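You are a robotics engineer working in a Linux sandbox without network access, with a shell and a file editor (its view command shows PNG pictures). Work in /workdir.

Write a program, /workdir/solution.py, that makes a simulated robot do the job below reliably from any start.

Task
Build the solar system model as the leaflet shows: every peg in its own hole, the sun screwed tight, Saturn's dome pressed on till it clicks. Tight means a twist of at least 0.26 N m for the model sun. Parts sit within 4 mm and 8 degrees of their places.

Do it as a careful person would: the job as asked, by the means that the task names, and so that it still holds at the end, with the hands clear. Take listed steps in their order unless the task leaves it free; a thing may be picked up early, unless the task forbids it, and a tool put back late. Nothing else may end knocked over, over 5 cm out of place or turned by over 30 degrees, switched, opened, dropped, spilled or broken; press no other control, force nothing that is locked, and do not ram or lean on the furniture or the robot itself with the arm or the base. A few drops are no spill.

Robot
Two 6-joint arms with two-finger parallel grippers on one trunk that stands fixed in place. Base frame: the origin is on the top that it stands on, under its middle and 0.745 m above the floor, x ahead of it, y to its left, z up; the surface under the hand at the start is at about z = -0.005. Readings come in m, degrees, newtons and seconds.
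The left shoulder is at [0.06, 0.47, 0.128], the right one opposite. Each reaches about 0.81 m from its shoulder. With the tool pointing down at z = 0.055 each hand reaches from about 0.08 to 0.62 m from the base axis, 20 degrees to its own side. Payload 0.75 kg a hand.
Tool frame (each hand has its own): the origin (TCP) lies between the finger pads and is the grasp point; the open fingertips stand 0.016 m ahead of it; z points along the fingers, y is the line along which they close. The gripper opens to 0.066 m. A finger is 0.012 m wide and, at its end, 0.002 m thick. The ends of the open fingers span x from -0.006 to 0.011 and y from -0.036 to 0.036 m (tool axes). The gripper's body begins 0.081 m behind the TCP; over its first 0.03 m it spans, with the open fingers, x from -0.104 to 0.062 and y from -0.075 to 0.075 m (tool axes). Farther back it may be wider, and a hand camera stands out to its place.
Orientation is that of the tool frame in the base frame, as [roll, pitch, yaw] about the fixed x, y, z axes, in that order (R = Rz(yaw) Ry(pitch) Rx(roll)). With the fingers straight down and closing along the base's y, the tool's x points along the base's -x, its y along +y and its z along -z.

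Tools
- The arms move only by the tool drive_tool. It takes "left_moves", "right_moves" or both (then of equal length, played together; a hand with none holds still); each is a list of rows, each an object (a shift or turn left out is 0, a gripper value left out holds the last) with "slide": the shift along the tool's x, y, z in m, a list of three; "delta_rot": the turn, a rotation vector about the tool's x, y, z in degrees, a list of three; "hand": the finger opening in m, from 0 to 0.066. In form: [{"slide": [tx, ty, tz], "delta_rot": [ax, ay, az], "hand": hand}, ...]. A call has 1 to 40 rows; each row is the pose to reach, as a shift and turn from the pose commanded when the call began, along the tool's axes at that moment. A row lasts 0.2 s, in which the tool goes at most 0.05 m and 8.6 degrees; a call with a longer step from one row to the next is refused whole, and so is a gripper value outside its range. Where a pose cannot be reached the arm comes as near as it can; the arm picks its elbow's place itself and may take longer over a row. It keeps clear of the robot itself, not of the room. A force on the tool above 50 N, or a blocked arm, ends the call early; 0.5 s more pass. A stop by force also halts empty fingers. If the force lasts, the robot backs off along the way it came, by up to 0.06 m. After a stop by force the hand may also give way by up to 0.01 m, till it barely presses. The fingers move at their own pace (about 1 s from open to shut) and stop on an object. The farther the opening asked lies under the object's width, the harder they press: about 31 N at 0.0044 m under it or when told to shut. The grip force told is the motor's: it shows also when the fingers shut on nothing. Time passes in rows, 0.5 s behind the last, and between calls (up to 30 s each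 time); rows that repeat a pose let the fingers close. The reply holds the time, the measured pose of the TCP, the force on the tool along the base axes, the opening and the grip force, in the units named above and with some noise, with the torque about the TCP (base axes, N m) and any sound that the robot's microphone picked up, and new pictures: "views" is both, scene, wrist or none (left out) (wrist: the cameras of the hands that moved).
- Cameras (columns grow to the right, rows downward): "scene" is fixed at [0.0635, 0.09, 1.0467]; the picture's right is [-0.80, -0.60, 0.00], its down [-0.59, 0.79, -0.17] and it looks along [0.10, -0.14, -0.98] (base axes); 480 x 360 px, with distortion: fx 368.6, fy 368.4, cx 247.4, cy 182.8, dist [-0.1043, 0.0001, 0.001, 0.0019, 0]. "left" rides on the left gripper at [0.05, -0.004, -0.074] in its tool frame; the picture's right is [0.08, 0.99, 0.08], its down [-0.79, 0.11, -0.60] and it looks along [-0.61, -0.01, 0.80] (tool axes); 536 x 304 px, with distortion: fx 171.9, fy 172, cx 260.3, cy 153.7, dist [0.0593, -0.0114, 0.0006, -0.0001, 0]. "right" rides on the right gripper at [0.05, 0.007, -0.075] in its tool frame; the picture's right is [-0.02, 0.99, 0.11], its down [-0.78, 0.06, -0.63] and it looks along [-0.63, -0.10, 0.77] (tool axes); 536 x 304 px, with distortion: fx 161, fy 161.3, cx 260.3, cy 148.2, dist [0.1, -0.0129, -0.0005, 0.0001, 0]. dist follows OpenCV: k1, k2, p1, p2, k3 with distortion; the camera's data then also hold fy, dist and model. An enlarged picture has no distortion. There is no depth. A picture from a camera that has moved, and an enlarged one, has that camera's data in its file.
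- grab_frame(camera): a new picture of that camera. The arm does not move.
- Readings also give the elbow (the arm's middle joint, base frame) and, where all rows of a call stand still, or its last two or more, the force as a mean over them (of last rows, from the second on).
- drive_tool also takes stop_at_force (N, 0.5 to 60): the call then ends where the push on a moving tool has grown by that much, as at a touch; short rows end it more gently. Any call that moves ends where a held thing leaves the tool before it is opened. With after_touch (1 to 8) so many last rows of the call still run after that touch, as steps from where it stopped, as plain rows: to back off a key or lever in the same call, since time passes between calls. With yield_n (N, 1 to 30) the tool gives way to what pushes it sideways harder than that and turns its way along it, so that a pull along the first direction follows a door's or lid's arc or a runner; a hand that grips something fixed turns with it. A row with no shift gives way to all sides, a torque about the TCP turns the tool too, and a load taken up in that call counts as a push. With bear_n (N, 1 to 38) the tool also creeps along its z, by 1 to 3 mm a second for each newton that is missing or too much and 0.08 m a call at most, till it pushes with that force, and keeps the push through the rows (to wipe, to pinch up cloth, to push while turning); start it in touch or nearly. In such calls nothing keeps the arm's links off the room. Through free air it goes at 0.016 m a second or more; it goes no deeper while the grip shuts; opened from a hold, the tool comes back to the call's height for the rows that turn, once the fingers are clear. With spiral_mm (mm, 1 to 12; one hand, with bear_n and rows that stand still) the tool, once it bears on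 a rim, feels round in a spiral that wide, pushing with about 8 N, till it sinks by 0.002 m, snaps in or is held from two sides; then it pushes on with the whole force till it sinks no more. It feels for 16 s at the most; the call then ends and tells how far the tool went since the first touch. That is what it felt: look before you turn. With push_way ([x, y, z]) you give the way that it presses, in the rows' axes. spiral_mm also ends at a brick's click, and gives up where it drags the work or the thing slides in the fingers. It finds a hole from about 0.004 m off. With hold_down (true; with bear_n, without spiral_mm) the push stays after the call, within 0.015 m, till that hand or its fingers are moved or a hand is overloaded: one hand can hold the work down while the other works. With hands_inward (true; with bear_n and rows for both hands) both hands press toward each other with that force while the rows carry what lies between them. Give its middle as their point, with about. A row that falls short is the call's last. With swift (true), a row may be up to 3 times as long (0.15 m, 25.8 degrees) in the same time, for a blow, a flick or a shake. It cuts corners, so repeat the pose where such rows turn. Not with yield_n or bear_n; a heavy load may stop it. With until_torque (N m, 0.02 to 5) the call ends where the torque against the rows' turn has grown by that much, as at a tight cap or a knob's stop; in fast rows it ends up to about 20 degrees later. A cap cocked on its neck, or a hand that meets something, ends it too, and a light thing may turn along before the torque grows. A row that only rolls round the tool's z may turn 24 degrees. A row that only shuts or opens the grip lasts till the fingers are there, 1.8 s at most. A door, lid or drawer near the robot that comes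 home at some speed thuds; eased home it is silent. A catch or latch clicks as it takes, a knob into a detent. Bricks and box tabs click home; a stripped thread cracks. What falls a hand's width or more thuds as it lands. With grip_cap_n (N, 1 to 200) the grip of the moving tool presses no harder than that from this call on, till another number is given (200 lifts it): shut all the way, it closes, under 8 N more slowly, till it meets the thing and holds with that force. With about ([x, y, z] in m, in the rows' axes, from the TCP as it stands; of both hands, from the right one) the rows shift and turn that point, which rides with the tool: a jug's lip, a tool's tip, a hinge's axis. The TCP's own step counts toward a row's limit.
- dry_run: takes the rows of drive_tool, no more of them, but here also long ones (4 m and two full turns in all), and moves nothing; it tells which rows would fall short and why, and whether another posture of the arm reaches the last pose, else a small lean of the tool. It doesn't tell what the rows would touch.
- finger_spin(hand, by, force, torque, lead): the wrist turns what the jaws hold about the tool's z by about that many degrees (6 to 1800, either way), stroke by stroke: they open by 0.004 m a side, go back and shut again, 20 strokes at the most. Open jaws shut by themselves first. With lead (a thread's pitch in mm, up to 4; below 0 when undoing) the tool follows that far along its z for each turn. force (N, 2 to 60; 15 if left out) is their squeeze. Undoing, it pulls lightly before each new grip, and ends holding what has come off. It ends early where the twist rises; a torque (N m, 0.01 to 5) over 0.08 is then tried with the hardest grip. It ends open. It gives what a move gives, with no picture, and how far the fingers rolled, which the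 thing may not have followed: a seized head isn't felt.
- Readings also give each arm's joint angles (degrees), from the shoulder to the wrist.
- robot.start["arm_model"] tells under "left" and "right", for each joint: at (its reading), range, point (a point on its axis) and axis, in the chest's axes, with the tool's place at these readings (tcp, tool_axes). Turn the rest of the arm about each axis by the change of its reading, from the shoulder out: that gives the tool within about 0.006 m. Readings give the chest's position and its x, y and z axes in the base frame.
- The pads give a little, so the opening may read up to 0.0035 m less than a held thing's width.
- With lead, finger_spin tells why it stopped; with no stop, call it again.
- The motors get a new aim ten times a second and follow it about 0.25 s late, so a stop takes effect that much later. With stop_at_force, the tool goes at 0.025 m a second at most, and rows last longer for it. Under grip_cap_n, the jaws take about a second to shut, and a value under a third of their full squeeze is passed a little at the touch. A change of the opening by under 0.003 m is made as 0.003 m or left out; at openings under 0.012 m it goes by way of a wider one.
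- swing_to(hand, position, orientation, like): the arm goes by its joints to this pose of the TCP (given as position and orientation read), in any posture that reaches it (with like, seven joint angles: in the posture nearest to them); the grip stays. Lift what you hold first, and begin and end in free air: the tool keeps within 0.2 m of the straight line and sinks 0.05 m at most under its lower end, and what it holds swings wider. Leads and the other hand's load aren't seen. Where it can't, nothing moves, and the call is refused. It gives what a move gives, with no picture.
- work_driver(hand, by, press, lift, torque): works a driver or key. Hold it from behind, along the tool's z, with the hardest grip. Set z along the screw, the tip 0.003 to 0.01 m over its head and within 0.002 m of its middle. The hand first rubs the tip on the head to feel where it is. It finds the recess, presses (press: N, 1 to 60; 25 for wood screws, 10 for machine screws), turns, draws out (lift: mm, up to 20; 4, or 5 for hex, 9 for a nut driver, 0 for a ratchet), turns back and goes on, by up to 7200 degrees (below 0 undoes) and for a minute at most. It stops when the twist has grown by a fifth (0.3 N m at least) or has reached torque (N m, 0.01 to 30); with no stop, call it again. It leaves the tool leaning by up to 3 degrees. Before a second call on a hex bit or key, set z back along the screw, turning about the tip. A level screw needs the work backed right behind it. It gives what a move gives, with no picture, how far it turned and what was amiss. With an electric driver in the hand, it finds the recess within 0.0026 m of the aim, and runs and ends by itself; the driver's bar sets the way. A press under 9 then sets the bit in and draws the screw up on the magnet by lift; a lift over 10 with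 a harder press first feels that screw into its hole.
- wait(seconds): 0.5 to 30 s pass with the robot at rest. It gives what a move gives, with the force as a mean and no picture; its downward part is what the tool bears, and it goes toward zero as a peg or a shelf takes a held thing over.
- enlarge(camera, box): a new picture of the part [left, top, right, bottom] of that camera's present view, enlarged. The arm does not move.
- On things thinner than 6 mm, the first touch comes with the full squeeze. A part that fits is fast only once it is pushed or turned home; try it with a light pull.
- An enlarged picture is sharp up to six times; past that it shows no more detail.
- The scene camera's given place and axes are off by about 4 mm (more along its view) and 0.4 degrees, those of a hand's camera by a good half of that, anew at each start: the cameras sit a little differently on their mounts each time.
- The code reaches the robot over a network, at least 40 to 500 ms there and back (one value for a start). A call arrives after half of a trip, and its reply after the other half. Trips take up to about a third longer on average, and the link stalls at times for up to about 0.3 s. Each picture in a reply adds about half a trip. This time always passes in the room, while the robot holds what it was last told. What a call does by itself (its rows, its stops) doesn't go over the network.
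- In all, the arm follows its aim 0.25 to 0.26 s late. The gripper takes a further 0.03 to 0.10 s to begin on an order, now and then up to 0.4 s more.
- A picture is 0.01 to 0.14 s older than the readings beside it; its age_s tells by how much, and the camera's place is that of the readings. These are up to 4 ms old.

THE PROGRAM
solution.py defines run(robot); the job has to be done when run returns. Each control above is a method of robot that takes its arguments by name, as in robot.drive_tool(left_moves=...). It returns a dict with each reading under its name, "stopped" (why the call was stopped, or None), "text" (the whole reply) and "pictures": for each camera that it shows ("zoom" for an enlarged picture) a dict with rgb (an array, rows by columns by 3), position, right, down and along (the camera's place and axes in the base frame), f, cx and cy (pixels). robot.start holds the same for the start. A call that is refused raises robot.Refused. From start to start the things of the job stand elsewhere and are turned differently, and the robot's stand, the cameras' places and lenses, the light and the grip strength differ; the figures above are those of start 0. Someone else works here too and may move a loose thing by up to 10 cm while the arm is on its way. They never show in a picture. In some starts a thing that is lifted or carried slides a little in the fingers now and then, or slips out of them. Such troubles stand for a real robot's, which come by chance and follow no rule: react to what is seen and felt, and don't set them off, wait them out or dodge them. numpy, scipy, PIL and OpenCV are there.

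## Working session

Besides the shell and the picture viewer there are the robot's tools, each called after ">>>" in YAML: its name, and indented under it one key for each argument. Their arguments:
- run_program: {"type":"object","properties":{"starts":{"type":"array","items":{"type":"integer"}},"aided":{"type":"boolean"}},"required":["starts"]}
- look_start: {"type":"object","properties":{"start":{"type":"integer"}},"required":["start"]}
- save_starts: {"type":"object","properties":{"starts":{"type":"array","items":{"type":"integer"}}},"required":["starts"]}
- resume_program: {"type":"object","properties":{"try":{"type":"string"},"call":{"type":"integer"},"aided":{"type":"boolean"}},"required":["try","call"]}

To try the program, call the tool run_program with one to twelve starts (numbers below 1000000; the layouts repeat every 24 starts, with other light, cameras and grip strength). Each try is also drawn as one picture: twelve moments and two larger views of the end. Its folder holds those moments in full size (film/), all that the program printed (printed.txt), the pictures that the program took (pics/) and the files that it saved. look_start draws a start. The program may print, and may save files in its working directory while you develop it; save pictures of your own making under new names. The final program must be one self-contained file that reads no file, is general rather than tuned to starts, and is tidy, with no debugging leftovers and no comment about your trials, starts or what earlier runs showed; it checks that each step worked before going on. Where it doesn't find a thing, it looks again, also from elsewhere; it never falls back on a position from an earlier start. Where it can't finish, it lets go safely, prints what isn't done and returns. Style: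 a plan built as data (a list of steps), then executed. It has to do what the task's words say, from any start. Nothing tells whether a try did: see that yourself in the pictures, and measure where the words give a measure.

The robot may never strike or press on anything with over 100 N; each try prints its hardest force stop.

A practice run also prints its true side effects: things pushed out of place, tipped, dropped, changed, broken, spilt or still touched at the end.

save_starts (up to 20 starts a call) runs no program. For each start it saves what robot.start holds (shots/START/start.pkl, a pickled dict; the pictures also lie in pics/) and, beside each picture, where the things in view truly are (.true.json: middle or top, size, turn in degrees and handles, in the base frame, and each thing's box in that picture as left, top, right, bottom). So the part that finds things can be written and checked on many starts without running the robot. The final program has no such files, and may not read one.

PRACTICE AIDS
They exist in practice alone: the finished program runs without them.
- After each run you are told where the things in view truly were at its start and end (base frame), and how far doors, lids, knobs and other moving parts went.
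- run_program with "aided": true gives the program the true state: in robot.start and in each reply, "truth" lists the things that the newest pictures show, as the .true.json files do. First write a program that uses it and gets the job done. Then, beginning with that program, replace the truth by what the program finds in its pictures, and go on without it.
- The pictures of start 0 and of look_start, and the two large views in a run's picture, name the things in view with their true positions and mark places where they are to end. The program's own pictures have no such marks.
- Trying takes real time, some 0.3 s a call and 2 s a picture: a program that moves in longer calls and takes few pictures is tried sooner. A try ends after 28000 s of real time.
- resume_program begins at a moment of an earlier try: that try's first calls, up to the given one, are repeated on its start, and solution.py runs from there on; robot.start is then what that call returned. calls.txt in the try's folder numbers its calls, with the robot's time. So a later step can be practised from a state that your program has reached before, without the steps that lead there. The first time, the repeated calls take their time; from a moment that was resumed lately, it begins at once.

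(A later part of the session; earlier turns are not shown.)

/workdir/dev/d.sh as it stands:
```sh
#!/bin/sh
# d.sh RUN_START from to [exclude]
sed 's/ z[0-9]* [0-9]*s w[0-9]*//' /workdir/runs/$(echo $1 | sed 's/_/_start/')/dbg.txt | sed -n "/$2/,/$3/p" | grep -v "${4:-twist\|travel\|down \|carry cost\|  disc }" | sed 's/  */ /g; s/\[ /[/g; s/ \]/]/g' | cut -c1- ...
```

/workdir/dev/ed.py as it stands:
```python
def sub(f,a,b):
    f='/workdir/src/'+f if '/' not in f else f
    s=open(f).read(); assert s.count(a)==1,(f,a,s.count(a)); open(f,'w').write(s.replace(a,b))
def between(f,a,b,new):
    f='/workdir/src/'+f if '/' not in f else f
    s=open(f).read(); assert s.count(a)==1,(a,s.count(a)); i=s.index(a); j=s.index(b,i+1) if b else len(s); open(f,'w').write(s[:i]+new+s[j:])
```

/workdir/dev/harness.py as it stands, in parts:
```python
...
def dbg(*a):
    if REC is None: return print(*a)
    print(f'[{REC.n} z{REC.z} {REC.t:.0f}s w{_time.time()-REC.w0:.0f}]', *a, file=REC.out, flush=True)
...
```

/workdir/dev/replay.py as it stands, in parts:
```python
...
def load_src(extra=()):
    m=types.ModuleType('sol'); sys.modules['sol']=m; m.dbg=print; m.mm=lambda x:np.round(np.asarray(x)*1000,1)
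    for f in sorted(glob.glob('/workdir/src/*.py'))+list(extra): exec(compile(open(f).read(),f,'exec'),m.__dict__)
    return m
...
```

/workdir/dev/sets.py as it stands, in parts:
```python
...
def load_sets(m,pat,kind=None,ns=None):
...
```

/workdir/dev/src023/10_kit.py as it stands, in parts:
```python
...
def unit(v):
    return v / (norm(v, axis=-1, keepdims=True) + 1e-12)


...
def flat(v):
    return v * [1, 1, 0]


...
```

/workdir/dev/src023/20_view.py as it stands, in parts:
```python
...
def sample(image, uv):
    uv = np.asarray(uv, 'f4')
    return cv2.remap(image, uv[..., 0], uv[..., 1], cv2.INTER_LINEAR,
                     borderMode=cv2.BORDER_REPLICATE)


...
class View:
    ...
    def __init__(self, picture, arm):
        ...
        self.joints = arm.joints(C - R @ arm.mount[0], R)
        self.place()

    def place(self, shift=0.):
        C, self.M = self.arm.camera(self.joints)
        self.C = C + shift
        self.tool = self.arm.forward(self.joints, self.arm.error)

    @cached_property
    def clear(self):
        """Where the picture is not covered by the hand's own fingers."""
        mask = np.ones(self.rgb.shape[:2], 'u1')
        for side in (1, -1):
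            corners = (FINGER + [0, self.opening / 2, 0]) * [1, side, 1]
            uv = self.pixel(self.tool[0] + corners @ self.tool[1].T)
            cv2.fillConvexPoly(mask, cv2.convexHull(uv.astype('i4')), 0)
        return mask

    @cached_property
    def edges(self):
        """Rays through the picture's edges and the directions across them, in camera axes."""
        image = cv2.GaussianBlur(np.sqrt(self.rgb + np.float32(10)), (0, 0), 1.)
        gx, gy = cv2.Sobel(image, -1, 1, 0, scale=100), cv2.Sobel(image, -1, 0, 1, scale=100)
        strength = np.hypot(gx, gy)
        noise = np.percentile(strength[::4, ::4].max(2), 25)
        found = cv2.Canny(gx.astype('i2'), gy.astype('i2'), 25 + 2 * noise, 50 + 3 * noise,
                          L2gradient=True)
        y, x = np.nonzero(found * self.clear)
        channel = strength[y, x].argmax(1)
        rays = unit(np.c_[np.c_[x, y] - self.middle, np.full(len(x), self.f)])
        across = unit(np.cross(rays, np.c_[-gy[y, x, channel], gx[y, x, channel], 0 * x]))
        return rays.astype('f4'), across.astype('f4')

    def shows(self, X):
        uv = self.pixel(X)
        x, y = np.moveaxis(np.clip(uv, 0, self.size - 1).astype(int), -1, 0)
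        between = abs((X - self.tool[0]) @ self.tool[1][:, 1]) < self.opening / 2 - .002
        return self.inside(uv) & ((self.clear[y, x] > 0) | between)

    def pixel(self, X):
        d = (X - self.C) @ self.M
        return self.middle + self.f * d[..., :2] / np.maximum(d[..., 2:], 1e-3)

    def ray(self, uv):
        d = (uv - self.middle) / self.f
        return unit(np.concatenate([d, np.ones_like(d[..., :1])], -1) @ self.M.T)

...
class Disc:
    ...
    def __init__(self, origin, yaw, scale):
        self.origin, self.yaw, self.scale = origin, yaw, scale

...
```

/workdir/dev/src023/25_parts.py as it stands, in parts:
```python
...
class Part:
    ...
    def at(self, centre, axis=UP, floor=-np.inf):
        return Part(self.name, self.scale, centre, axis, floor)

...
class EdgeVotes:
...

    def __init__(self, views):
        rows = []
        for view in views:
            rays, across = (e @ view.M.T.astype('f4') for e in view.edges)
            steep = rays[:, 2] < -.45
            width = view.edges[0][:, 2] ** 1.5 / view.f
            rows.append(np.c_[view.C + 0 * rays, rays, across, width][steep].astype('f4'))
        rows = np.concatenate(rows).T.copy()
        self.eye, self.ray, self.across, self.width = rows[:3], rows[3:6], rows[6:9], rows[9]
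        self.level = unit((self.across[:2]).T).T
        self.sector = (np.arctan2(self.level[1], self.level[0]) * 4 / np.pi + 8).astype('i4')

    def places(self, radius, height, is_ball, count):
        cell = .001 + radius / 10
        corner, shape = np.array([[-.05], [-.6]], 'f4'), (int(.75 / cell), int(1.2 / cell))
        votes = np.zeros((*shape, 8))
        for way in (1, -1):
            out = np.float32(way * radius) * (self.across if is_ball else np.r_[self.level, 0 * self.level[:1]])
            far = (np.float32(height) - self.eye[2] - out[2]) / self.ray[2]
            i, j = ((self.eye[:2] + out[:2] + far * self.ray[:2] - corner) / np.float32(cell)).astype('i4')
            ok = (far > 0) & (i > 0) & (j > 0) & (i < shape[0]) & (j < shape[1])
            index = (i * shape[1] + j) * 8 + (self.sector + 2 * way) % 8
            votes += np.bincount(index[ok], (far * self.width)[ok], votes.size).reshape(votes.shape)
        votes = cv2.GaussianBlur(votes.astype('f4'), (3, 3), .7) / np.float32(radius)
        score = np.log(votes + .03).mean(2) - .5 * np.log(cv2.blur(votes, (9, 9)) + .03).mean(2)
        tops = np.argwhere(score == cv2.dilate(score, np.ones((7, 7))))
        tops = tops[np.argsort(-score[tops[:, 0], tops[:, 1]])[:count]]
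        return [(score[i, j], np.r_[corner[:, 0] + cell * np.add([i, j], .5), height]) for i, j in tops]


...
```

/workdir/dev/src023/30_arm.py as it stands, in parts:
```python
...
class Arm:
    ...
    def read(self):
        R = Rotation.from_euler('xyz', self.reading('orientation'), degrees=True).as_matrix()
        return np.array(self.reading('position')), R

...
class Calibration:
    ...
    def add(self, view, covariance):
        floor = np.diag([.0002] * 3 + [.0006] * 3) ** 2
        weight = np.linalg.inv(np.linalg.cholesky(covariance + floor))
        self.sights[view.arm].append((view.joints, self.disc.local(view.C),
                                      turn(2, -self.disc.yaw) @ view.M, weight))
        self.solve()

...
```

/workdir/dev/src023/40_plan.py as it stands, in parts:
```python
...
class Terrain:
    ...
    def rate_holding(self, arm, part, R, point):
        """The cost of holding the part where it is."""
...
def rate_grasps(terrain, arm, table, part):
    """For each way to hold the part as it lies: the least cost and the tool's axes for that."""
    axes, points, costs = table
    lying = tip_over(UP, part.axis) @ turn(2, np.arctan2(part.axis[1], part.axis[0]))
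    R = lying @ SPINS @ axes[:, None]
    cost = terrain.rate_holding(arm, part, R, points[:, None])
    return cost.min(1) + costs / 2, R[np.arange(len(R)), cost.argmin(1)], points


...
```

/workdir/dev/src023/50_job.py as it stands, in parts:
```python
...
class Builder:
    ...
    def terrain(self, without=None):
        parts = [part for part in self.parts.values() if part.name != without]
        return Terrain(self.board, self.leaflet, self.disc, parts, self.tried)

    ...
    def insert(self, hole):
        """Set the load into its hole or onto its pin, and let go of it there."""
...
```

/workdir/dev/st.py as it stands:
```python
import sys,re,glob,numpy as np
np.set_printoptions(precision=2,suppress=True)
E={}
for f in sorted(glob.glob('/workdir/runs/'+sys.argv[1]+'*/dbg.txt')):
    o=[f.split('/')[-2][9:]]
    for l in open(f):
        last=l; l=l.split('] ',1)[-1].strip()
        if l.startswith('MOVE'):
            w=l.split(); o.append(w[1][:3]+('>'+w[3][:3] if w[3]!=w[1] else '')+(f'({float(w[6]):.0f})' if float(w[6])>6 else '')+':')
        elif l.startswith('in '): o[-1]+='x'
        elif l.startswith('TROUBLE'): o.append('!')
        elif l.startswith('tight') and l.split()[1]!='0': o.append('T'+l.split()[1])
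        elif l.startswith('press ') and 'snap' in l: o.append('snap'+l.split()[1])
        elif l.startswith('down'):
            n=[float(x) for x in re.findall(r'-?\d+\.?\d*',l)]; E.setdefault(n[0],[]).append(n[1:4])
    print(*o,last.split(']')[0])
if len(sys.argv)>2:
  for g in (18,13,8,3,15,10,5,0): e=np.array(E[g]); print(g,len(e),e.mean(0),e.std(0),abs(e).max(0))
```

```bash
cd /workdir && python3 -c "import numpy,cv2,scipy;print(numpy.__version__,cv2.__version__,scipy.__version__)"; cat > /tmp/e.py <<'E'
from ed import *
f='src/20_view.py'
between(f,'''    @cached_property
    def edges(self):''','''    def shows(self, X):''','''    def edges(self):
        """Rays down through the picture's edges, the directions across them, and their widths."""
        image = cv2.GaussianBlur(np.sqrt(self.rgb + np.float32(10)), (0, 0), 1.)
        gx, gy = cv2.Sobel(image, -1, 1, 0, scale=100), cv2.Sobel(image, -1, 0, 1, scale=100)
        strength = np.hypot(gx, gy)
        noise = np.percentile(strength[::4, ::4].max(2), 25)
        found = cv2.Canny(gx.astype('i2'), gy.astype('i2'), 25 + 2 * noise, 50 + 3 * noise,
                          L2gradient=True)
        y, x = np.nonzero(found * self.clear)
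        channel = strength[y, x].argmax(1)
        rays = self.ray(np.c_[x, y])
        along = np.c_[-gy[y, x, channel], gx[y, x, channel], 0 * x] @ self.M.T
        steep = rays[:, 2] < -.45
        rays, along = rays[steep], along[steep]
        return rays, unit(np.cross(rays, along)), (rays @ self.M[:, 2]) ** 1.5 / self.f

''')
f='src/25_parts.py'
between(f,'''    def __init__(self, views):
        rows = []''','''        score = np.log(votes + .03)''','''    def __init__(self, views):
        self.edges = []
        for view in views:
            rays, across, widths = view.edges()
            sectors = (np.arctan2(across[:, 1], across[:, 0]) * 4 / np.pi + 8).astype('i1')
            columns = view.C[None], rays, across, unit(flat(across)), widths
            self.edges.append([sectors] + [column.T.astype('f4', order='C') for column in columns])

    def places(self, radius, height, is_ball, count):
        radius, height, cell = np.float32([radius, height, .001 + radius / 10])
        corner, shape = np.array([[-.05], [-.6]], 'f4'), (int(.75 / cell), int(1.2 / cell))
        votes = np.zeros((*shape, 8), 'f4')
        for (sectors, eye, rays, across, level, widths), way in itertools.product(self.edges, (1, -1)):
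            start = eye + way * radius * (across if is_ball else level)
            far = (height - start[2]) / rays[2]
            i, j = ((start[:2] + far * rays[:2] - corner) / cell).astype('i4')
            ok = (far > 0) & (i > 0) & (j > 0) & (i < shape[0]) & (j < shape[1])
            index = (i * shape[1] + j) * 8 + (sectors + 2 * way & 7)
            np.add.at(votes.ravel(), index[ok], (far * widths)[ok])
        votes = cv2.GaussianBlur(votes, (3, 3), .7) / radius
''')
E
cat dev/ed.py; PYTHONPATH=dev python3 /tmp/e.py && sed -n '/^class EdgeVotes/,/^def find_parts/p' src/25_parts.py; export OMP_NUM_THREADS=1; python3 exp/mem.py 023_start114 800 700 > /tmp/mem.txt; head -8 /tmp/mem.txt; grep found runs/023_start114/dbg.txt; awk '$6>290' /tmp/mem.txt | cut -c1-100 | head -20; tail -2 /tmp/mem.txt | cut -c1-200
```

```text
2.3.5 4.12.0 1.16.1
def sub(f,a,b):
    f='/workdir/src/'+f if '/' not in f else f
    s=open(f).read(); assert s.count(a)==1,(f,a,s.count(a)); open(f,'w').write(s.replace(a,b))
def between(f,a,b,new):
    f='/workdir/src/'+f if '/' not in f else f
    s=open(f).read(); assert s.count(a)==1,(a,s.count(a)); i=s.index(a); j=s.index(b,i+1) if b else len(s); open(f,'w').write(s[:i]+new+s[j:])
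class EdgeVotes:
    """Proposes places for round things: each edge votes for the centres that would explain it."""

    def __init__(self, views):
        self.edges = []
        for view in views:
            rays, across, widths = view.edges()
            sectors = (np.arctan2(across[:, 1], across[:, 0]) * 4 / np.pi + 8).astype('i1')
            columns = view.C[None], rays, across, unit(flat(across)), widths
            self.edges.append([sectors] + [column.T.astype('f4', order='C') for column in columns])

    def places(self, radius, height, is_ball, count):
        radius, height, cell = np.float32([radius, height, .001 + radius / 10])
        corner, shape = np.array([[-.05], [-.6]], 'f4'), (int(.75 / cell), int(1.2 / cell))
        votes = np.zeros((*shape, 8), 'f4')
        for (sectors, eye, rays, across, level, widths), way in itertools.product(self.edges, (1, -1)):
            start = eye + way * radius * (across if is_ball else level)
            far = (height - start[2]) / rays[2]
            i, j = ((start[:2] + far * rays[:2] - corner) / cell).astype('i4')
            ok = (far > 0) & (i > 0) & (j > 0) & (i < shape[0]) & (j < shape[1])
            index = (i * shape[1] + j) * 8 + (sectors + 2 * way & 7)
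            np.add.at(votes.ravel(), index[ok], (far * widths)[ok])
        votes = cv2.GaussianBlur(votes, (3, 3), .7) / radius
        score = np.log(votes + .03).mean(2) - .5 * np.log(cv2.blur(votes, (9, 9)) + .03).mean(2)
        tops = np.argwhere(score == cv2.dilate(score, np.ones((7, 7))))
        tops = tops[np.argsort(-score[tops[:, 0], tops[:, 1]])[:count]]
        return [(score[i, j], np.r_[corner[:, 0] + cell * np.add([i, j], .5), height]) for i, j in tops]


def find_parts(names, views, disc, possible, hints=()):
base rss 43 peak 43 MB
loaded rss 93 peak 93 MB
replay rss 100 peak 100 MB
[0 cpu0] rss 102 peak 102 MB STEP survey table
[189 cpu3] rss 184 peak 234 MB disc [0.329  0.046  0.0174] -88.85564509106888 0.9608252480510797 [9, 9]
[189 cpu8] rss 201 peak 201 MB leaflet 0.84 (array([500.7,  14.8,  -7.6]), 3)
[189 cpu44] rss 295 peak 295 MB found ring[330, -214, 11] t0 m0.97 mercury[295, -312, 36] t0 m0.88 jupiter[456, 323, 49] t0 m0.88 neptune[304, 343, 45] t0 m0.89 mars[432, 232, 42] t0 m0.86 dome[411, -213, 16] t0 m0.84 venus[349, 221, 43] t0 m0.82 earth[211, -154, 44] t0 m0.86 moon[173, 350, 35] t0 m0.81 sun[428, -67, 21] t73 m0.82 uranus[274, 271, 45] t0 m0.83 bowl[345, -130, 46] t0 m0.71
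[189 cpu44] rss 295 peak 295 MB STEP fit sun
[189 z161 122s w449] found ring[330, -214, 11] t0 m0.97 mercury[295, -312, 36] t0 m0.88 jupiter[456, 323, 49] t0 m0.88 neptune[304, 343, 45] t0 m0.89 mars[432, 232, 42] t0 m0.86 dome[411, -213, 16] t0 m0.84 venus[349, 221, 43] t0 m0.82 earth[211, -154, 44] t0 m0.86 moon[173, 350, 35] t0 m0.81 sun[428, -67, 21] t72 m0.82 uranus[274, 271, 45] t0 m0.83 bowl[345, -130, 46] t0 m0.71
base rss 43 peak 43 MB
loaded rss 93 peak 93 MB
replay rss 100 peak 100 MB
[189 cpu44] rss 295 peak 295 MB found ring[330, -214, 11] t0 m0.97 mercury[295, -312, 36] t0 m0.88 j
[189 cpu44] rss 295 peak 295 MB STEP fit sun
[189 cpu44] rss 295 peak 295 MB   travel [427.7 -95.5  99.9] (array([220.6, 134.7]), 40, 35) cost 0.
[189 cpu44] rss 295 peak 295 MB   travel [427.7 -95.5  99.9] (array([220.6, 134.7]), 40, 35) cost 0.
[192 cpu44] rss 295 peak 295 MB   travel [402.9 -81.1  99.9] (array([98.7, 99.9]), 40, 30) cost 0.07
[192 cpu45] rss 295 peak 295 MB   travel [402.9 -81.1  99.9] (array([98.7, 99.9]), 40, 30) cost 0.07
[194 cpu45] rss 295 peak 295 MB inspected sun [427.6 -67.2  21.4] [ 0.9441 -0.1349  0.3009] 0.85 2
[194 cpu46] rss 297 peak 373 MB MOVE sun to sun right cost 7.5 direct 7.5 tilt 14 axis in tool [-0.9
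[194 cpu46] rss 297 peak 297 MB   travel [428.7 -80.1  71.8] (array([88.5, 81.2]), 40, 30) cost 0.08
[197 cpu46] rss 297 peak 297 MB   see sun [-0.3  0.4 -0.8] foot [-0.3  0.3 -0.7] tilt 72.6 match 0.8
[203 cpu46] rss 297 peak 297 MB   shut 0.046 0.048 [-5.9, -5.6, 1.7]
[205 cpu48] rss 297 peak 297 MB   load [3.5 0.2 9.2] moved [-0.2  0.2  0.3] foot [-0.3 -0.9  0.5] ma
[205 cpu48] rss 297 peak 297 MB   carry cost 6.8
[205 cpu48] rss 297 peak 297 MB   travel [321.5  45.1 101.7] (array([ 91. , 101.7]), 40, 20) cost 0.
[209 cpu48] rss 297 peak 297 MB   NO TRACK
[210 cpu49] rss 297 peak 297 MB   load [2.8 0.2 9. ] moved [-0.7  0.  -0.1] foot [-0.6  0.2 -0.3] ma
[217 cpu49] rss 297 peak 297 MB   in 0 [ 0.8  0.8 -4.3] of 4.5 [-1.1, -6.5, 2.5]
[766 cpu118] rss 302 peak 302 MB   travel [280. 450. 220.] (array([148.9, 220. ]), 40, 31) cost 0.107
The model is built.
```

```bash
cd /workdir && cat > /tmp/e.py <<'E'
from ed import *
sub('40_plan.py','''    cost = terrain.rate_holding(arm, part, R, points[:, None])
''','''    cost = np.concatenate([terrain.rate_holding(arm, part, R[i:i + 40], points[i:i + 40, None])
                           for i in range(0, len(R), 40)])
''')
E
PYTHONPATH=dev python3 /tmp/e.py; export OMP_NUM_THREADS=1; cat >> exp/mem.py <<'E'
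import gc; print('views alive',sum(isinstance(o,m.View) for o in gc.get_objects()),sum(isinstance(o,m.EdgeVotes) for o in gc.get_objects()))
E
python3 exp/mem.py 023_start114 800 700 > /tmp/mem.txt; grep '^\[' /tmp/mem.txt | sort -k6 -n -r | cut -c1-100 | head -5; tail -3 /tmp/mem.txt | cut -c1-200; python3 dev/st.py 023 1 | cut -c1-250
```

```text
[766 cpu135] rss 295 peak 295 MB   travel [280. 450. 220.] (array([148.9, 220. ]), 40, 31) cost 0.10
[766 cpu135] rss 295 peak 295 MB   review uranus [ 0.2 -0.4 -0.8] 0.82
[766 cpu135] rss 295 peak 295 MB   review ring [ 1.1 -0.2 -1.2] 0.8
[766 cpu135] rss 295 peak 295 MB   review neptune [ 1.1 -0.2 -1.4] 0.79
[766 cpu135] rss 295 peak 295 MB   review moon [-0.2 -0.2 -0.3] 0.76
[766 cpu135] rss 295 peak 295 MB   travel [280. 450. 220.] (array([148.9, 220. ]), 40, 31) cost 0.107
The model is built.
views alive 0 0
106 sun:x T0.5 ven(7):xxx mer:xx mar:x moo:x ear:xx nep:xx ura:x jup:x bow:x rin:x dom:x snap8 [826 z301 1076s w1736
107 sun:x T0.63 ven:x mer:x mar:x moo:x ear:x nep:x ura:x jup:x bow:x rin:xx dom:xx snap20 [786 z277 1017s w1663
108 sun:xx T0.93 ven(7):x mer:x mar:x moo:x ear:x nep:x ura:x jup:x bow:x rin:x dom:x snap8 [753 z271 960s w1604
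109 sun(6):x T0.55 ven:x mer:x mar:x moo:x ear:x nep:x ura:xxx jup:x bow:x rin:x dom:x snap8 [771 z285 962s w1649
110 sun:x T0.88 ven:x mer:x mar:x moo:x ear:x nep:x ura:x jup:x bow: ! bow>Non(12): bow:xxx rin:x dom:x snap16 [886 z339 1095s w1859
111 sun(8):x T0.84 ven:x mer:x mar:x moo:x ear:x nep:x ura:x jup:x bow:x rin:x dom:x snap20 [767 z275 1110s w1750
112 sun(12):x T0.49 ven(7):x mer:x mar:xx ! mar(16):x moo:x ear:x nep:x ura:xx jup:x bow:x rin:x dom:x snap8 [919 z339 1289s w2023
113 sun:x T0.5 ven:x mer:x mar:x moo:x ear:x nep:x ura:x jup:x bow:x rin:x dom(7):x snap12 [776 z287 1323s w1899
114 sun(8):x T0.5 ven:x mer:x mar:x moo:x ear:x nep:x ura:x jup:x bow:x rin:x dom:x snap8 [767 z270 938s w1677
115 [189 z161 126s w190
116 sun:x T0.46 ven:x mer:x mar:x moo:x ear(7):x nep:x ura:x jup:x bow:x rin:x dom:x snap8 [731 z269 917s w1467
98 sun:x T0.65 ven:x mer:x mar(6):x moo:x ear:x nep:x ura:x jup:x bow:x rin:x dom:x snap8 [771 z277 1252s w1932
18 159 [-0.21 -0.05 -0.79] [0.73 1.14 1.6 ] [2.4 4.3 7.6]
13 159 [ 0.01 -0.01  0.14] [0.56 0.71 1.44] [1.6 2.9 5. ]
8 159 [0.07 0.02 0.23] [0.55 0.65 1.41] [1.9 2.7 4.1]
3 159 [0.09 0.01 0.36] [0.64 0.66 1.37] [2.1 2.  4. ]
15 176 [ 0.04 -0.02  0.13] [0.69 0.69 1.09] [2.8 3.2 5.3]
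10 176 [ 0.08 -0.02  0.02] [0.65 0.6  1.1 ] [2.6 2.  4.9]
5 176 [ 0.05  0.01 -0.05] [0.61 0.66 1.11] [2.9 2.  3.4]
0 176 [-0.03  0.04 -0.06] [0.58 0.63 1.  ] [1.7 2.1 3.5]
```

```bash
cd /workdir && sh dev/d.sh 023_112 "STEP fit mars" "STEP fit moon" | cut -c1-190
```

```text
[474] STEP fit mars
[474] MOVE mars to mars left cost 2.4 direct 2.4 tilt 24 axis in tool [-0.4067 -0. -0.9135] [2. 0. 8.]
[479] see mars [0.3 0.8 -1.3] foot [0.3 0.9 -1.3] tilt 0.0 match 0.85
[485] shut 0.0163 0.018 [0.5, -0.9, 3.2]
[487] load [1.5 0.3 6.5] moved [0.1 0.3 -1.6] foot [0.4 0.5 -1.7] match 0.86 0.0163
[492] load [2.5 0.1 5.7] moved [1. -0.2 -0.8] foot [0.6 -0.3 -0.7] match 0.71 0.0163
[498] in 0 [0.1 -1.3 -0.3] of 13.4 [1.6, -7.9, 6.0]
[501] load [2.7 -0.1 5.4] moved [0.2 -0.3 -0.3] foot [-0.5 0.2 -0.] match 0.65 0.0163
[511] pressed [3.1 -0.5 -9.2] [-0.3, -1.4, 4.9]
[511] in 1 [3.1 -0.5 -9.2] of 13.4 [-0.3, -1.4, 4.9]
[516] see mars [4. -3.1 -8.2] foot [6. -0.7 -8.1] tilt 4.0 match 0.36
[516] TROUBLE the mars is not where it was
[516] STEP fit mars
[550] found mars[279, -110, 28] t83 m0.82
[566] inspected mars [278.4 -109.8 28.3] [0.9796 -0.1518 0.1313] 0.77 4
[566] MOVE mars to mars right cost 15.9 direct 15.9 tilt 20 axis in tool [-0.8792 -0.2079 -0.4288] [-1. 0. 12.]
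[570] see mars [0.1 0. 0.1] foot [0. -0. 0.4] tilt 82.8 match 0.75
[576] shut 0.0164 0.018 [-0.7, -1.6, 3.3]
[578] load [-0.5 0. 10.5] moved [-0. 0. -1.8] foot [-0.1 -0.7 -1.4] match 0.75 0.0164
[582] load [-0.8 0.2 10.3] moved [-0.2 0.2 -0.3] foot [-0.3 0.2 -0.2] match 0.74 0.0164
[592] in 0 [0.8 0.2 -14.3] of 13.4 [-0.4, -6.4, 7.0]
[597] see mars [-0.6 0.2 -1.1] foot [-0.5 0.2 -1.1] tilt 0.2 match 0.85
[597] STEP fit moon
```

```bash
cd /workdir && sh dev/d.sh 023_110 "STEP fit bowl" "STEP fit ring" "down|travel" | cut -c1-190
```

```text
[626] STEP fit bowl
[626] MOVE bowl to bowl right cost 1.5 direct 1.5 tilt 16 axis in tool [-0.2756 -0. -0.9613] [2. 0. 8.]
[626] travel [280. 450. 220.] (array([115.8, 220.]), 40, 29) cost 0.116
[628] travel [357.5 -116.9 96.2] (array([223.6, 140.4]), 40, 30) cost 0.14
[630] >> drive_tool None | heard: thud
[631] see bowl [-0.1 1.4 -3.4] foot [-1.9 5.9 -3.2] tilt 5.6 match 0.2
[631] TROUBLE the bowl is not where it was
[631] STEP fit bowl
[631] travel [361. -107.2 153.7] (array([99.6, 153.7]), 40, 34) cost 0.1
[631] travel [361. -107.2 153.7] (array([99.6, 153.7]), 40, 34) cost 0.1
[639] travel [361. -129.8 151.8] (array([153.6, 151.8]), 40, 35) cost 0.095
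[639] travel [361. -129.8 151.8] (array([153.6, 151.8]), 40, 35) cost 0.095
[647] travel [341.5 -118.5 151.8] (array([146.9, 151.8]), 40, 46) cost 0.098
[647] travel [341.5 -118.5 151.8] (array([146.9, 151.8]), 40, 46) cost 0.098
[655] travel [361. -107.2 153.7] (array([148.8, 153.7]), 40, 25) cost 0.101
[655] travel [361. -107.2 153.7] (array([148.8, 153.7]), 40, 25) cost 0.101
[663] found bowl[446, -97, 21] t74 m0.76
[663] travel [446.5 -123. 92.9] (array([154.5, 92.9]), 40, 25) cost 0.071
[663] travel [446.5 -123. 92.9] (array([154.5, 92.9]), 40, 25) cost 0.071
[665] travel [435. -103.6 96.4] (array([93. , 96.4]), 40, 37) cost 0.068
[665] travel [435. -103.6 96.4] (array([93. , 96.4]), 40, 37) cost 0.068
[667] inspected bowl [446.6 -97. 20.8] [0.9537 0.1181 0.2767] 0.72 2
[667] MOVE bowl to None right cost 12.3 direct 57.2 tilt 14 axis in tool [-0.9994 0. -0.0349] [2. 0. 8.]
[667] travel [437.9 -98.1 64.3] (array([95.5, 67.9]), 40, 35) cost 0.068
[670] see bowl [-0.8 0.5 0.8] foot [-0.9 0.4 1.1] tilt 74.4 match 0.75
[672] down 15.0 [-0.6 -0.1 -2.2] [-4.0, -3.3, 1.2] [1 0 1 0 0 1]
[673] down 10.0 [0.1 -0.3 1.] [-4.3, -4.2, 0.0] [1 0 1 0 0 1]
[674] down 5.0 [0.7 0.6 2.5] [-1.3, -2.3, 0.9] [1 0 1 0 0 1]
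[675] down 0.0 [0.8 0.8 0.6] [-1.7, -3.3, 1.0] [1 0 1 0 0 1]
[676] shut 0.0309 0.0327 [0.5, 1.7, 0.9]
[678] load [2.7 -0. 7.1] moved [-0.3 -0. -1.2] foot [-0.3 -0.3 -0.9] match 0.77 0.0309
[678] carry cost 0.3
[678] travel [119.1 -160.2 52.4] (array([73.4, 73.4]), 40, 34) cost 0.093
[682] load [2.6 0.1 7.4] moved [-0.1 0.2 0.3] foot [-0.1 0.2 0.3] match 0.75 0.0309
[684] down 18.0 [0.7 -0.8 0.4] [0.8, 0.8, 2.2] [1 0 0 0 0 0]
[685] down 13.0 [-1. 0. -0.6] [0.3, 1.1, 2.5] [1 0 0 0 0 0]
[686] down 8.0 [-0.1 1.4 -0.] [0.9, 1.3, 2.6] [1 0 0 0 0 0]
[687] down 3.0 [-0. 1.3 1.1] [0.7, 0.6, 2.8] [1 0 0 0 0 0]
[688] down -1.0 [0.2 1.3 1.1] [0.2, -0.6, 5.2] [1 0 0 0 0 0]
[689] down -4.0 [0.3 1.5 4.1] [1.8, -3.0, 15.7] [1 0 0 0 0 0]
[691] travel [120. -160. 153.7] (array([67.1, 153.7]), 40, 34) cost 0.067
[691] travel [120. -160. 153.7] (array([67.1, 153.7]), 40, 34) cost 0.067
[700] travel [120. -160. 153.7] (array([155.7, 153.7]), 40, 34) cost 0.063
[700] travel [120. -160. 153.7] (array([155.7, 153.7]), 40, 34) cost 0.063
[708] travel [120. -160. 153.7] (array([154.6, 153.7]), 40, 44) cost 0.063
[708] travel [120. -160. 153.7] (array([154.6, 153.7]), 40, 44) cost 0.063
[716] travel [120. -160. 153.7] (array([154.4, 153.7]), 40, 26) cost 0.063
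[716] travel [120. -160. 153.7] (array([154.4, 153.7]), 40, 26) cost 0.063
[724] found bowl[120, -157, 15] t75 m0.64
[724] travel [119.7 -157.1 90.9] (array([154.4, 90.9]), 40, 26) cost 0.062
[724] travel [119.7 -157.1 90.9] (array([154.4, 90.9]), 40, 26) cost 0.062
[727] travel [119.7 -157.1 90.9] (array([90.4, 90.9]), 40, 43) cost 0.063
[727] travel [119.7 -157.1 90.9] (array([90.4, 90.9]), 40, 43) cost 0.063
[729] travel [119.7 -157.1 90.9] (array([93.4, 90.9]), 40, 43) cost 0.063
[729] travel [119.7 -157.1 90.9] (array([93.4, 90.9]), 40, 43) cost 0.063
[731] travel [119.7 -157.1 90.9] (array([90.5, 90.9]), 40, 26) cost 0.063
[731] travel [119.7 -157.1 90.9] (array([90.5, 90.9]), 40, 26) cost 0.063
[733] inspected bowl [119.8 -157.1 13.9] [-0.9654 0.0236 0.2598] 0.71 4
[733] MOVE bowl to bowl right cost 3.5 direct 3.5 tilt 35 axis in tool [-0.6428 0. -0.766] [2. 0. 8.]
[733] travel [92.8 -156.4 49.1] (array([93.4, 68.5]), 40, 26) cost 0.068
[737] see bowl [0.1 0.2 1.] foot [0.1 0.5 0.8] tilt 74.7 match 0.64
[739] down 15.0 [-0.3 -0.8 -2.6] [0.5, -1.8, 1.1] [0 0 0 0 0 0]
[740] down 10.0 [0.7 0.8 -0.5] [-0.7, 1.1, 2.0] [0 0 0 0 0 0]
[741] down 5.0 [-0.8 -0.9 1.3] [-0.1, 0.7, 1.4] [0 0 0 0 0 0]
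[742] down 0.0 [-0.9 0.2 0.6] [-0.7, 1.1, 2.6] [0 0 0 0 0 0]
[743] shut 0.0306 0.0327 [-0.1, -0.7, 2.0]
[745] load [2.1 -0.2 8.8] moved [-0.3 -0.2 -0.2] foot [-0.5 -0.2 -0.] match 0.71 0.0306
[745] carry cost 2.1
[745] travel [396.8 -23.5 112.7] (array([152., 152.]), 40, 33) cost 0.152
[749] disc [0.1 0.1 0.1] [-0.08 -0.02 -0.08]
[750] load [2.8 0.2 8.8] moved [0.7 0.4 -0.] foot [0.5 0.6 0.1] match 0.73 0.0306
[752] down 18.0 [-0.1 0.2 -1.3] [0.5, 0.9, 2.2] [1 0 0 0 0 0]
[753] down 13.0 [-0.8 0.4 0.3] [0.8, 1.2, 1.7] [1 0 0 0 0 0]
[754] down 8.0 [0.4 -0.4 -0.5] [0.3, -0.7, 3.1] [1 0 0 0 0 0]
[755] down 3.0 [0.4 -0.3 0.6] [0.5, 0.7, 2.4] [1 0 0 0 0 0]
[756] down -2.0 [0.7 0.2 0.8] [0.5, 0.3, 2.1] [1 0 0 0 0 0]
[757] down -6.0 [0.9 0.7 4.6] [0.4, -1.4, 8.9] [1 0 0 0 0 0]
[757] in 0 [0.9 0.7 -1.4] of 13.6 [0.4, -1.4, 8.9]
[759] disc [0.4 0.5 -0.2] [-0.05 -0.02 0.09]
[760] load [2.7 -0.1 8.7] moved [-0. -0.3 -0.1] foot [-0.1 -0.4 -0.1] match 0.7 0.0306
[762] down 18.0 [-0.2 0.3 1.2] [1.0, 0.6, 2.4] [1 0 0 0 0 0]
[763] down 13.0 [-0.3 -1.1 -1.] [0.9, 1.2, 1.9] [1 0 0 0 0 0]
[764] down 8.0 [-0.5 -0.4 -0.3] [0.6, 0.8, 2.2] [1 0 0 0 0 0]
[765] down 3.0 [0.6 -0.5 -0.4] [-0.4, -0.4, 3.5] [1 0 0 0 0 0]
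[766] down -2.0 [0.6 0. 0.8] [-1.2, -0.4, 3.0] [1 0 0 0 0 0]
[767] down -6.0 [0.9 0.5 4.7] [-2.1, -3.2, 8.4] [1 0 0 0 0 0]
[767] in 1 [0.9 0.5 -1.3] of 13.6 [-2.1, -3.2, 8.4]
[769] disc [0.2 0.5 0.3] [-0.1 -0.01 0.2]
[770] load [2.4 0. 9.] moved [-0.3 0.1 0.4] foot [0.2 0.3 -0.] match 0.66 0.0306
[772] down 18.0 [-0.2 -0.2 -1.6] [0.5, 0.0, 2.3] [1 0 0 0 0 0]
[773] down 13.0 [0.3 -0.1 -1.5] [0.7, 0.9, 1.9] [1 0 0 0 0 0]
[774] down 8.0 [-0.1 -0.4 0.3] [0.3, 0.5, 2.5] [1 0 0 0 0 0]
[775] down 3.0 [-0.9 -0.3 -0.5] [0.5, 0.7, 3.0] [1 0 0 0 0 0]
[776] down -2.0 [-0.1 0.1 0.4] [-1.2, -2.4, 5.3] [1 0 0 0 0 0]
[777] down -6.0 [0. -0.3 0.2] [1.1, -0.1, 2.3] [1 0 0 0 0 0]
[778] down -10.0 [0.1 -0.1 -1.9] [0.3, -1.2, 1.5] [1 0 0 0 0 0]
[779] down -14.0 [-0. 0.3 -0.9] [0.6, 0.9, 2.4] [1 0 0 0 0 0]
[780] down -18.0 [0. 0.4 3.] [1.1, -1.2, 8.3] [1 0 0 0 0 0]
[780] in 2 [0. 0.4 -15.] of 13.6 [1.1, -1.2, 8.3]
[784] disc [0.4 0.2 -0.] [-0.06 -0.02 0.04]
[785] see bowl [0. -0.7 -0.9] foot [0.1 -0.7 -0.9] tilt 0.1 match 0.8
[785] STEP fit ring
```

```bash
cd /workdir && awk '/STEP fit mars/{f=1} /TROUBLE/{if(f)exit} f' runs/023_start112/dbg.txt | cut -c1-170; cat exp/pic.py; python3 exp/pic.py 023s112:491 023s112:492 023s112:500 023s112:501 023s112:515 023s112:516
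```

```text
[474 z207 626s w1067] STEP fit mars
[474 z207 626s w1067] MOVE mars to mars left cost 2.4 direct 2.4 tilt 24 axis in tool [-0.4067 -0.     -0.9135] [2. 0. 8.]
[474 z207 626s w1068]   travel [ 280. -450.  220.] (array([112.5, 220. ]), 40, 30) cost 0.112
[476 z207 634s w1073]   travel [380.4 298.3  72.8] (array([226.9,  85.7]), 40, 30) cost 0.086
[479 z208 638s w1079]   see mars [ 0.3  0.8 -1.3] foot [ 0.3  0.9 -1.3] tilt 0.0 match 0.85
[481 z208 642s w1081]     down 15.0 [-0.3 -0.1  0.2] [0.1, -1.8, 2.4] [0 0 0 0 0 0]
[482 z208 643s w1082]     down 10.0 [ 0.7 -0.2 -1.2] [0.4, -1.6, 2.6] [0 0 0 0 0 0]
[483 z208 644s w1083]     down 5.0 [ 0.4 -0.3  0.1] [0.6, -1.0, 2.3] [0 0 0 0 0 0]
[484 z208 645s w1084]     down 0.0 [-0.1 -0.7 -0.1] [0.4, -0.8, 2.9] [0 0 0 0 0 0]
[485 z208 646s w1085]   shut 0.0163 0.018 [0.5, -0.9, 3.2]
[487 z209 648s w1092]   load [1.5 0.3 6.5] moved [ 0.1  0.3 -1.6] foot [ 0.4  0.5 -1.7] match 0.86 0.0163
[487 z209 648s w1092]   carry cost 1.7
[487 z209 648s w1092]   travel [261.8 -92.8 101.7] (array([149.7, 149.7]), 40, 22) cost 0.15
[491 z210 659s w1105]   disc [ 0.3 -0.2  0.4] [ 0.06 -0.   -0.05]
[492 z211 659s w1108]   load [2.5 0.1 5.7] moved [ 1.  -0.2 -0.8] foot [ 0.6 -0.3 -0.7] match 0.71 0.0163
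[494 z211 663s w1112]     down 18.0 [-0.2 -0.2 -1.1] [-0.3, -0.5, 1.4] [1 1 0 0 0 0]
[495 z211 664s w1113]     down 13.0 [-0.1  0.2  2.2] [0.6, -1.7, 2.8] [1 1 0 0 0 0]
[496 z211 665s w1114]     down 8.0 [ 0.1  1.2 -1.3] [1.6, -3.8, 1.9] [1 1 0 0 0 0]
[497 z211 666s w1116]     down 3.0 [-1.2  0.6 -1.3] [0.1, -2.8, 0.4] [1 1 0 0 0 0]
[498 z211 668s w1118]     down -2.0 [ 0.1 -1.3  1.7] [1.6, -7.9, 6.0] [1 1 0 0 0 0]
[498 z211 668s w1118]   in 0 [ 0.1 -1.3 -0.3] of 13.4 [1.6, -7.9, 6.0]
[500 z212 669s w1122]   disc [-0.1 -0.1 -0.2] [ 0.05 -0.01 -0.01]
[501 z213 669s w1125]   load [ 2.7 -0.1  5.4] moved [ 0.2 -0.3 -0.3] foot [-0.5  0.2 -0. ] match 0.65 0.0163
[503 z213 674s w1129]     down 18.0 [-0.2  0.1 -2.1] [0.8, -4.2, 1.8] [1 1 0 0 0 0]
[504 z213 675s w1131]     down 13.0 [ 0.1 -1.   3.1] [1.2, -3.2, 2.3] [1 1 0 0 0 0]
[505 z213 676s w1132]     down 8.0 [ 0.2 -1.   3.9] [0.9, -1.6, 2.2] [1 1 0 0 0 0]
[506 z213 677s w1133]     down 3.0 [ 0.4  0.8 -0.8] [1.5, -2.7, 1.3] [1 1 0 0 0 0]
[507 z213 678s w1134]     down -2.0 [ 0.8 -0.8  4.1] [0.7, -0.4, 2.9] [1 1 0 0 0 0]
[508 z213 679s w1136]     down -6.0 [-0.2 -1.   1.9] [0.4, -2.9, 1.6] [1 1 0 0 0 0]
[509 z213 680s w1137]     down -10.0 [ 0.  -0.3  3.6] [0.3, -1.9, 1.9] [1 1 0 0 0 0]
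[510 z213 681s w1139]     down -14.0 [ 2.6 -2.2  5.2] [3.1, -6.9, 5.2] [1 1 0 0 0 0]
[511 z213 682s w1143]   pressed [ 3.1 -0.5 -9.2] [-0.3, -1.4, 4.9]
[511 z213 682s w1143]   in 1 [ 3.1 -0.5 -9.2] of 13.4 [-0.3, -1.4, 4.9]
[515 z214 687s w1153]   disc [-0.3  0.2  0.2] [ 0.04  0.04 -0.03]
[516 z215 687s w1155]   see mars [ 4.  -3.1 -8.2] foot [ 6.  -0.7 -8.1] tilt 4.0 match 0.36
import sys; sys.path.insert(0,'/workdir/dev')
from replay import *; import plot
ims=[]
for a in sys.argv[1:]:
    run,*ns=a.split(':'); log=load_log('/workdir/runs/'+run.replace('s','_start'))
    for n in ns: ims.append(rgb(log[int(n)][2]['pictures']['zoom'])[:,:,::-1].copy())
plot.grid(ims,3)
```

View /tmp/m.png

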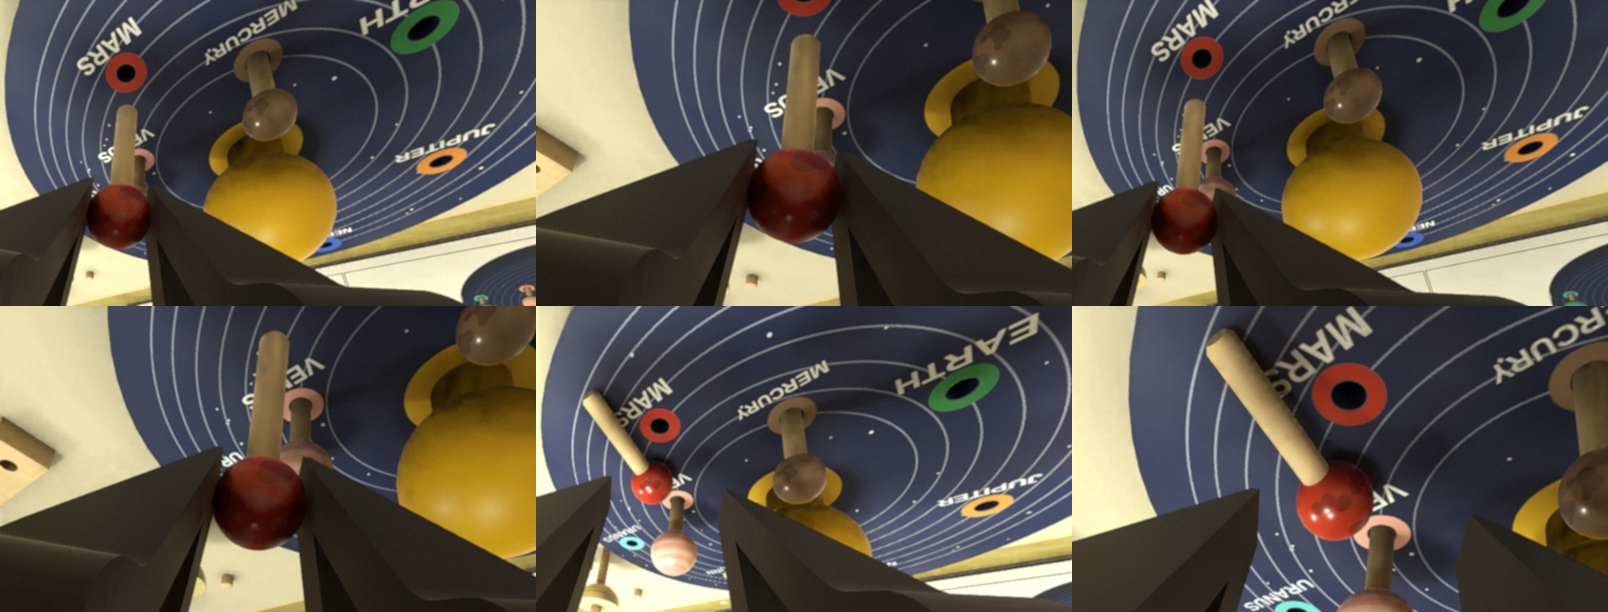

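```bash
cd /workdir && cat > exp/rel.py <<'E'
import glob,re,sys,numpy as np
rows=[]
for f in sorted(glob.glob('runs/0[12]*/dbg.txt')):
    if int(f[5:8])<18: continue
    L=open(f).read().split('\n'); name=None
    for i,l in enumerate(L):
        m=re.search(r'MOVE (\w+) to (\w+)',l)
        if m: name,hole=m.groups()
        m=re.search(r'^\[(\d+).*  in (\d) \[(.*?)\] of ([\d.]+) \[(.*?)\]',l)
        if m:
            d=np.array(m[3].split(),float); sunk=float(m[4]); F=np.array(m[5].split(','),float)
            if d[2]<-min(5,.55*sunk):
                nxt=[x for x in L[i+1:i+6] if ' see ' in x][:1]; bad=any('TROUBLE' in x for x in L[i+1:i+6])
                rows.append((f[5:-8],int(m[1]),name,hole,int(m[2]),d,sunk,F,bad,'pressed' in L[i-1],'spiral' in L[i-1] or 'spiral' in L[i-2],nxt and nxt[0].split('see')[1]))
pl=[r for r in rows if r[2] not in('sun','ring','dome')]
print(len(pl),np.histogram([-r[5][2]-r[6] for r in pl],[-10,-8,-6,-5,-4,-3,-2,-1,0,1,2,3,4,9]))
for r in pl:
    if r[8] or not -2.5<-r[5][2]-r[6]<3: print(*r)
print('bad others'); 
for r in rows:
    if r[8] and r[2] in('sun','ring','dome'): print(*r)
E
python3 exp/rel.py | cut -c1-220
```

```text
437 (array([  0,   0,   0,   1,   0,   1,   4,  11, 235, 180,   4,   0,   1]), array([-10,  -8,  -6,  -5,  -4,  -3,  -2,  -1,   0,   1,   2,   3,   4,
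         9]))
018_start76 750 bowl bowl 4 [ -0.1   1.1 -10.9] 13.4 [ 1.5 -3.9  1.3] False False True  bowl [-0.3  0.8 -0.6] foot [-0.5  0.7 -0.6] tilt 0.3 match 0.74
022_start104 442 mercury mercury 0 [ -0.8  -0.2 -17.5] 13.4 [ 0.2 -2.1  3.2] False False False  mercury [-0.4 -0.1 -0.2] foot [-0.3 -0.  -0.2] tilt 0.1 match 0.79
023_start112 511 mars mars 1 [ 3.1 -0.5 -9.2] 13.4 [-0.3 -1.4  4.9] True True False  mars [ 4.  -3.1 -8.2] foot [ 6.  -0.7 -8.1] tilt 4.0 match 0.36
bad others
019_start78 214 sun sun 1 [ 0.6  0.4 -4.2] 4.6 [0.5 2.4 0.5] True False False  sun [0.4 0.6 1.9] foot [0.4 0.6 1.9] tilt 0.0 match 0.31
019_start84 869 ring ring 0 [  0.4   2.4 -12.1] 10.6 [5.3 6.  4.2] True False False  ring [-1.3  0.9 -1.7] foot [-1.2  0.9 -1.7] tilt 2.2 match 0.94
021_start91 232 sun sun 2 [  6.1 -13.7  -2.8] 4.5 [-2.8 -6.9 -0.7] True False True []
```

```bash
cd /workdir && cat >> exp/rel.py <<'E'
for n in ('sun','ring','dome',None):
    rr=[r for r in rows if r[2]==n] if n else pl
    print(n,len(rr),'depth share',np.sort([-r[5][2]/r[6] for r in rr])[:6].round(2),'lateral',np.sort([np.hypot(*r[5][:2]) for r in rr])[-6:].round(1))
E
python3 exp/rel.py | tail -4; cat dev/sets.py; cat > exp/leaf2.py <<'E'
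import sys; sys.path.insert(0,'/workdir/dev')
from sets import *; import plot
m=load_src(); ims=[]
for pat in sys.argv[1:]:
  for s,b,vs in load_sets(m,pat,None,[189]):
    L=b.leaflet; u,v=np.meshgrid(np.linspace(-.22,.22,640),np.linspace(.31,0,450))
    X=L.middle+np.stack([u,v*.447,v*.894],-1)@L.axes.T
    best=np.zeros(u.shape); out=np.zeros(u.shape+(3,),'u1')
    for w in vs:
        uv=w.pixel(X); ok=w.shows(X)&((X-w.C)@w.M[:,2]>.02)
        if not ok.any(): continue
        q=np.minimum(np.linalg.norm(np.gradient(uv,axis=0),axis=-1),np.linalg.norm(np.gradient(uv,axis=1),axis=-1))*ok
        im=m.sample(w.rgb,uv); k=q>best; out[k]=im[k]; best=np.maximum(best,q)
    ims.append(out[:,:,::-1].copy()); break
cv2.imwrite('/tmp/m.png',np.vstack([np.hstack(ims[i:i+2]) for i in range(0,len(ims),2)]))
E
python3 exp/leaf2.py 023_start106 023_start110 023_start113 023_start116
```

```text
sun 54 depth share [0.62 0.62 0.64 0.64 0.65 0.67] lateral [ 0.9  1.1  1.1  1.2  1.3 15. ]
ring 46 depth share [0.58 0.96 0.99 0.99 1.05 1.06] lateral [1.8 1.8 1.8 1.8 2.1 2.4]
dome 45 depth share [0.6  0.61 0.72 0.77 0.8  0.81] lateral [1.4 1.4 2.  2.1 2.5 2.7]
None 437 depth share [0.69 0.81 0.88 0.91 0.92 0.92] lateral [3.1 3.1 3.1 3.2 3.2 3.2]
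# replays a run with its own program and stores every multi-view set (note_parts, review)
import sys,os; sys.path.insert(0,'/workdir/dev')
from replay import *
def pv(v): return dict(file=v.file,f=v.f,middle=v.middle,size=v.size,C=v.C,M=v.M,opening=v.opening,tool=v.tool)
def pp(p): return dict(name=p.name,scale=p.scale,centre=p.centre,axis=p.axis,floor=p.floor)
def build(run):
    m=types.ModuleType('old'); exec(open(run+'/solution.py').read(),m.__dict__); m.dbg=lambda *a:None; r=Replay(run); out=[]; m.Part.refit=m._refit
    vi=m.View.__init__
    def init(s,pic,arm): vi(s,pic,arm); s.file=pic['file']
    m.View.__init__=init
    def state(b,kind,views,**k):
        d=lambda x:(x.origin,x.yaw,x.scale)
        out.append(dict(kind=kind,n=r.i,views=[pv(v) for v in views],disc=d(b.disc),board=d(b.board),parts=[pp(p) for p in b.parts.values()],done=list(b.done),**k))
    no=m.Builder.note_parts
    def note(b,names,views,*a,**k): state(b,'note',views,names=names); return no(b,names,views,*a,**k)
    m.Builder.note_parts=note
    sd=m.Builder.see_disc
    def see_disc(b,near):
        x=sd(b,near); f=sys._getframe(1)
        if f.f_code.co_name=='review': state(b,'review',f.f_locals['views'])
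        return x
    m.Builder.see_disc=see_disc
    try: m._main(r)
    except BaseException as e: print(repr(e)[:80])
    pickle.dump(out,open(run+'/sets.pkl','wb')); print(run,[(o['kind'],o['n']) for o in out],r.i,len(r.log))
def load_sets(m,pat,kind=None,ns=None):
    for run in sorted(glob.glob('/workdir/runs/'+pat+'*')):
        if not os.path.exists(run+'/sets.pkl'): continue
        log=load_log(run)
        for i,s in enumerate(pickle.load(open(run+'/sets.pkl','rb'))):
            if kind and s['kind']!=kind or ns and i not in ns and s['n'] not in ns: continue
            vs=[]
            for d in s['views']:
                v=m.View.__new__(m.View); v.__dict__.update(d); v.rgb=rgb(d if 'file' in d else log[d['n']][2]['pictures']['zoom']); vs.append(v)
            b=m.Builder(Replay(run)); b.disc,b.board,b.done=m.Disc(*s['disc']),m.Disc(*s['board']),s['done']
            b.parts={p['name']:m.Part(**p) for p in s['parts']}; s['id']=run.split('/')[-1].replace('_start','s')+':%d'%s['n']
            if 'leaflet' in s:
                b.leaflet=m.Leaflet(*s['leaflet'])
                for a,e in zip(b.arms,s['errors']): a.error=e
            yield s,b,vs
if __name__=='__main__':
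    for a in sys.argv[1:]: build('/workdir/runs/'+a)
```

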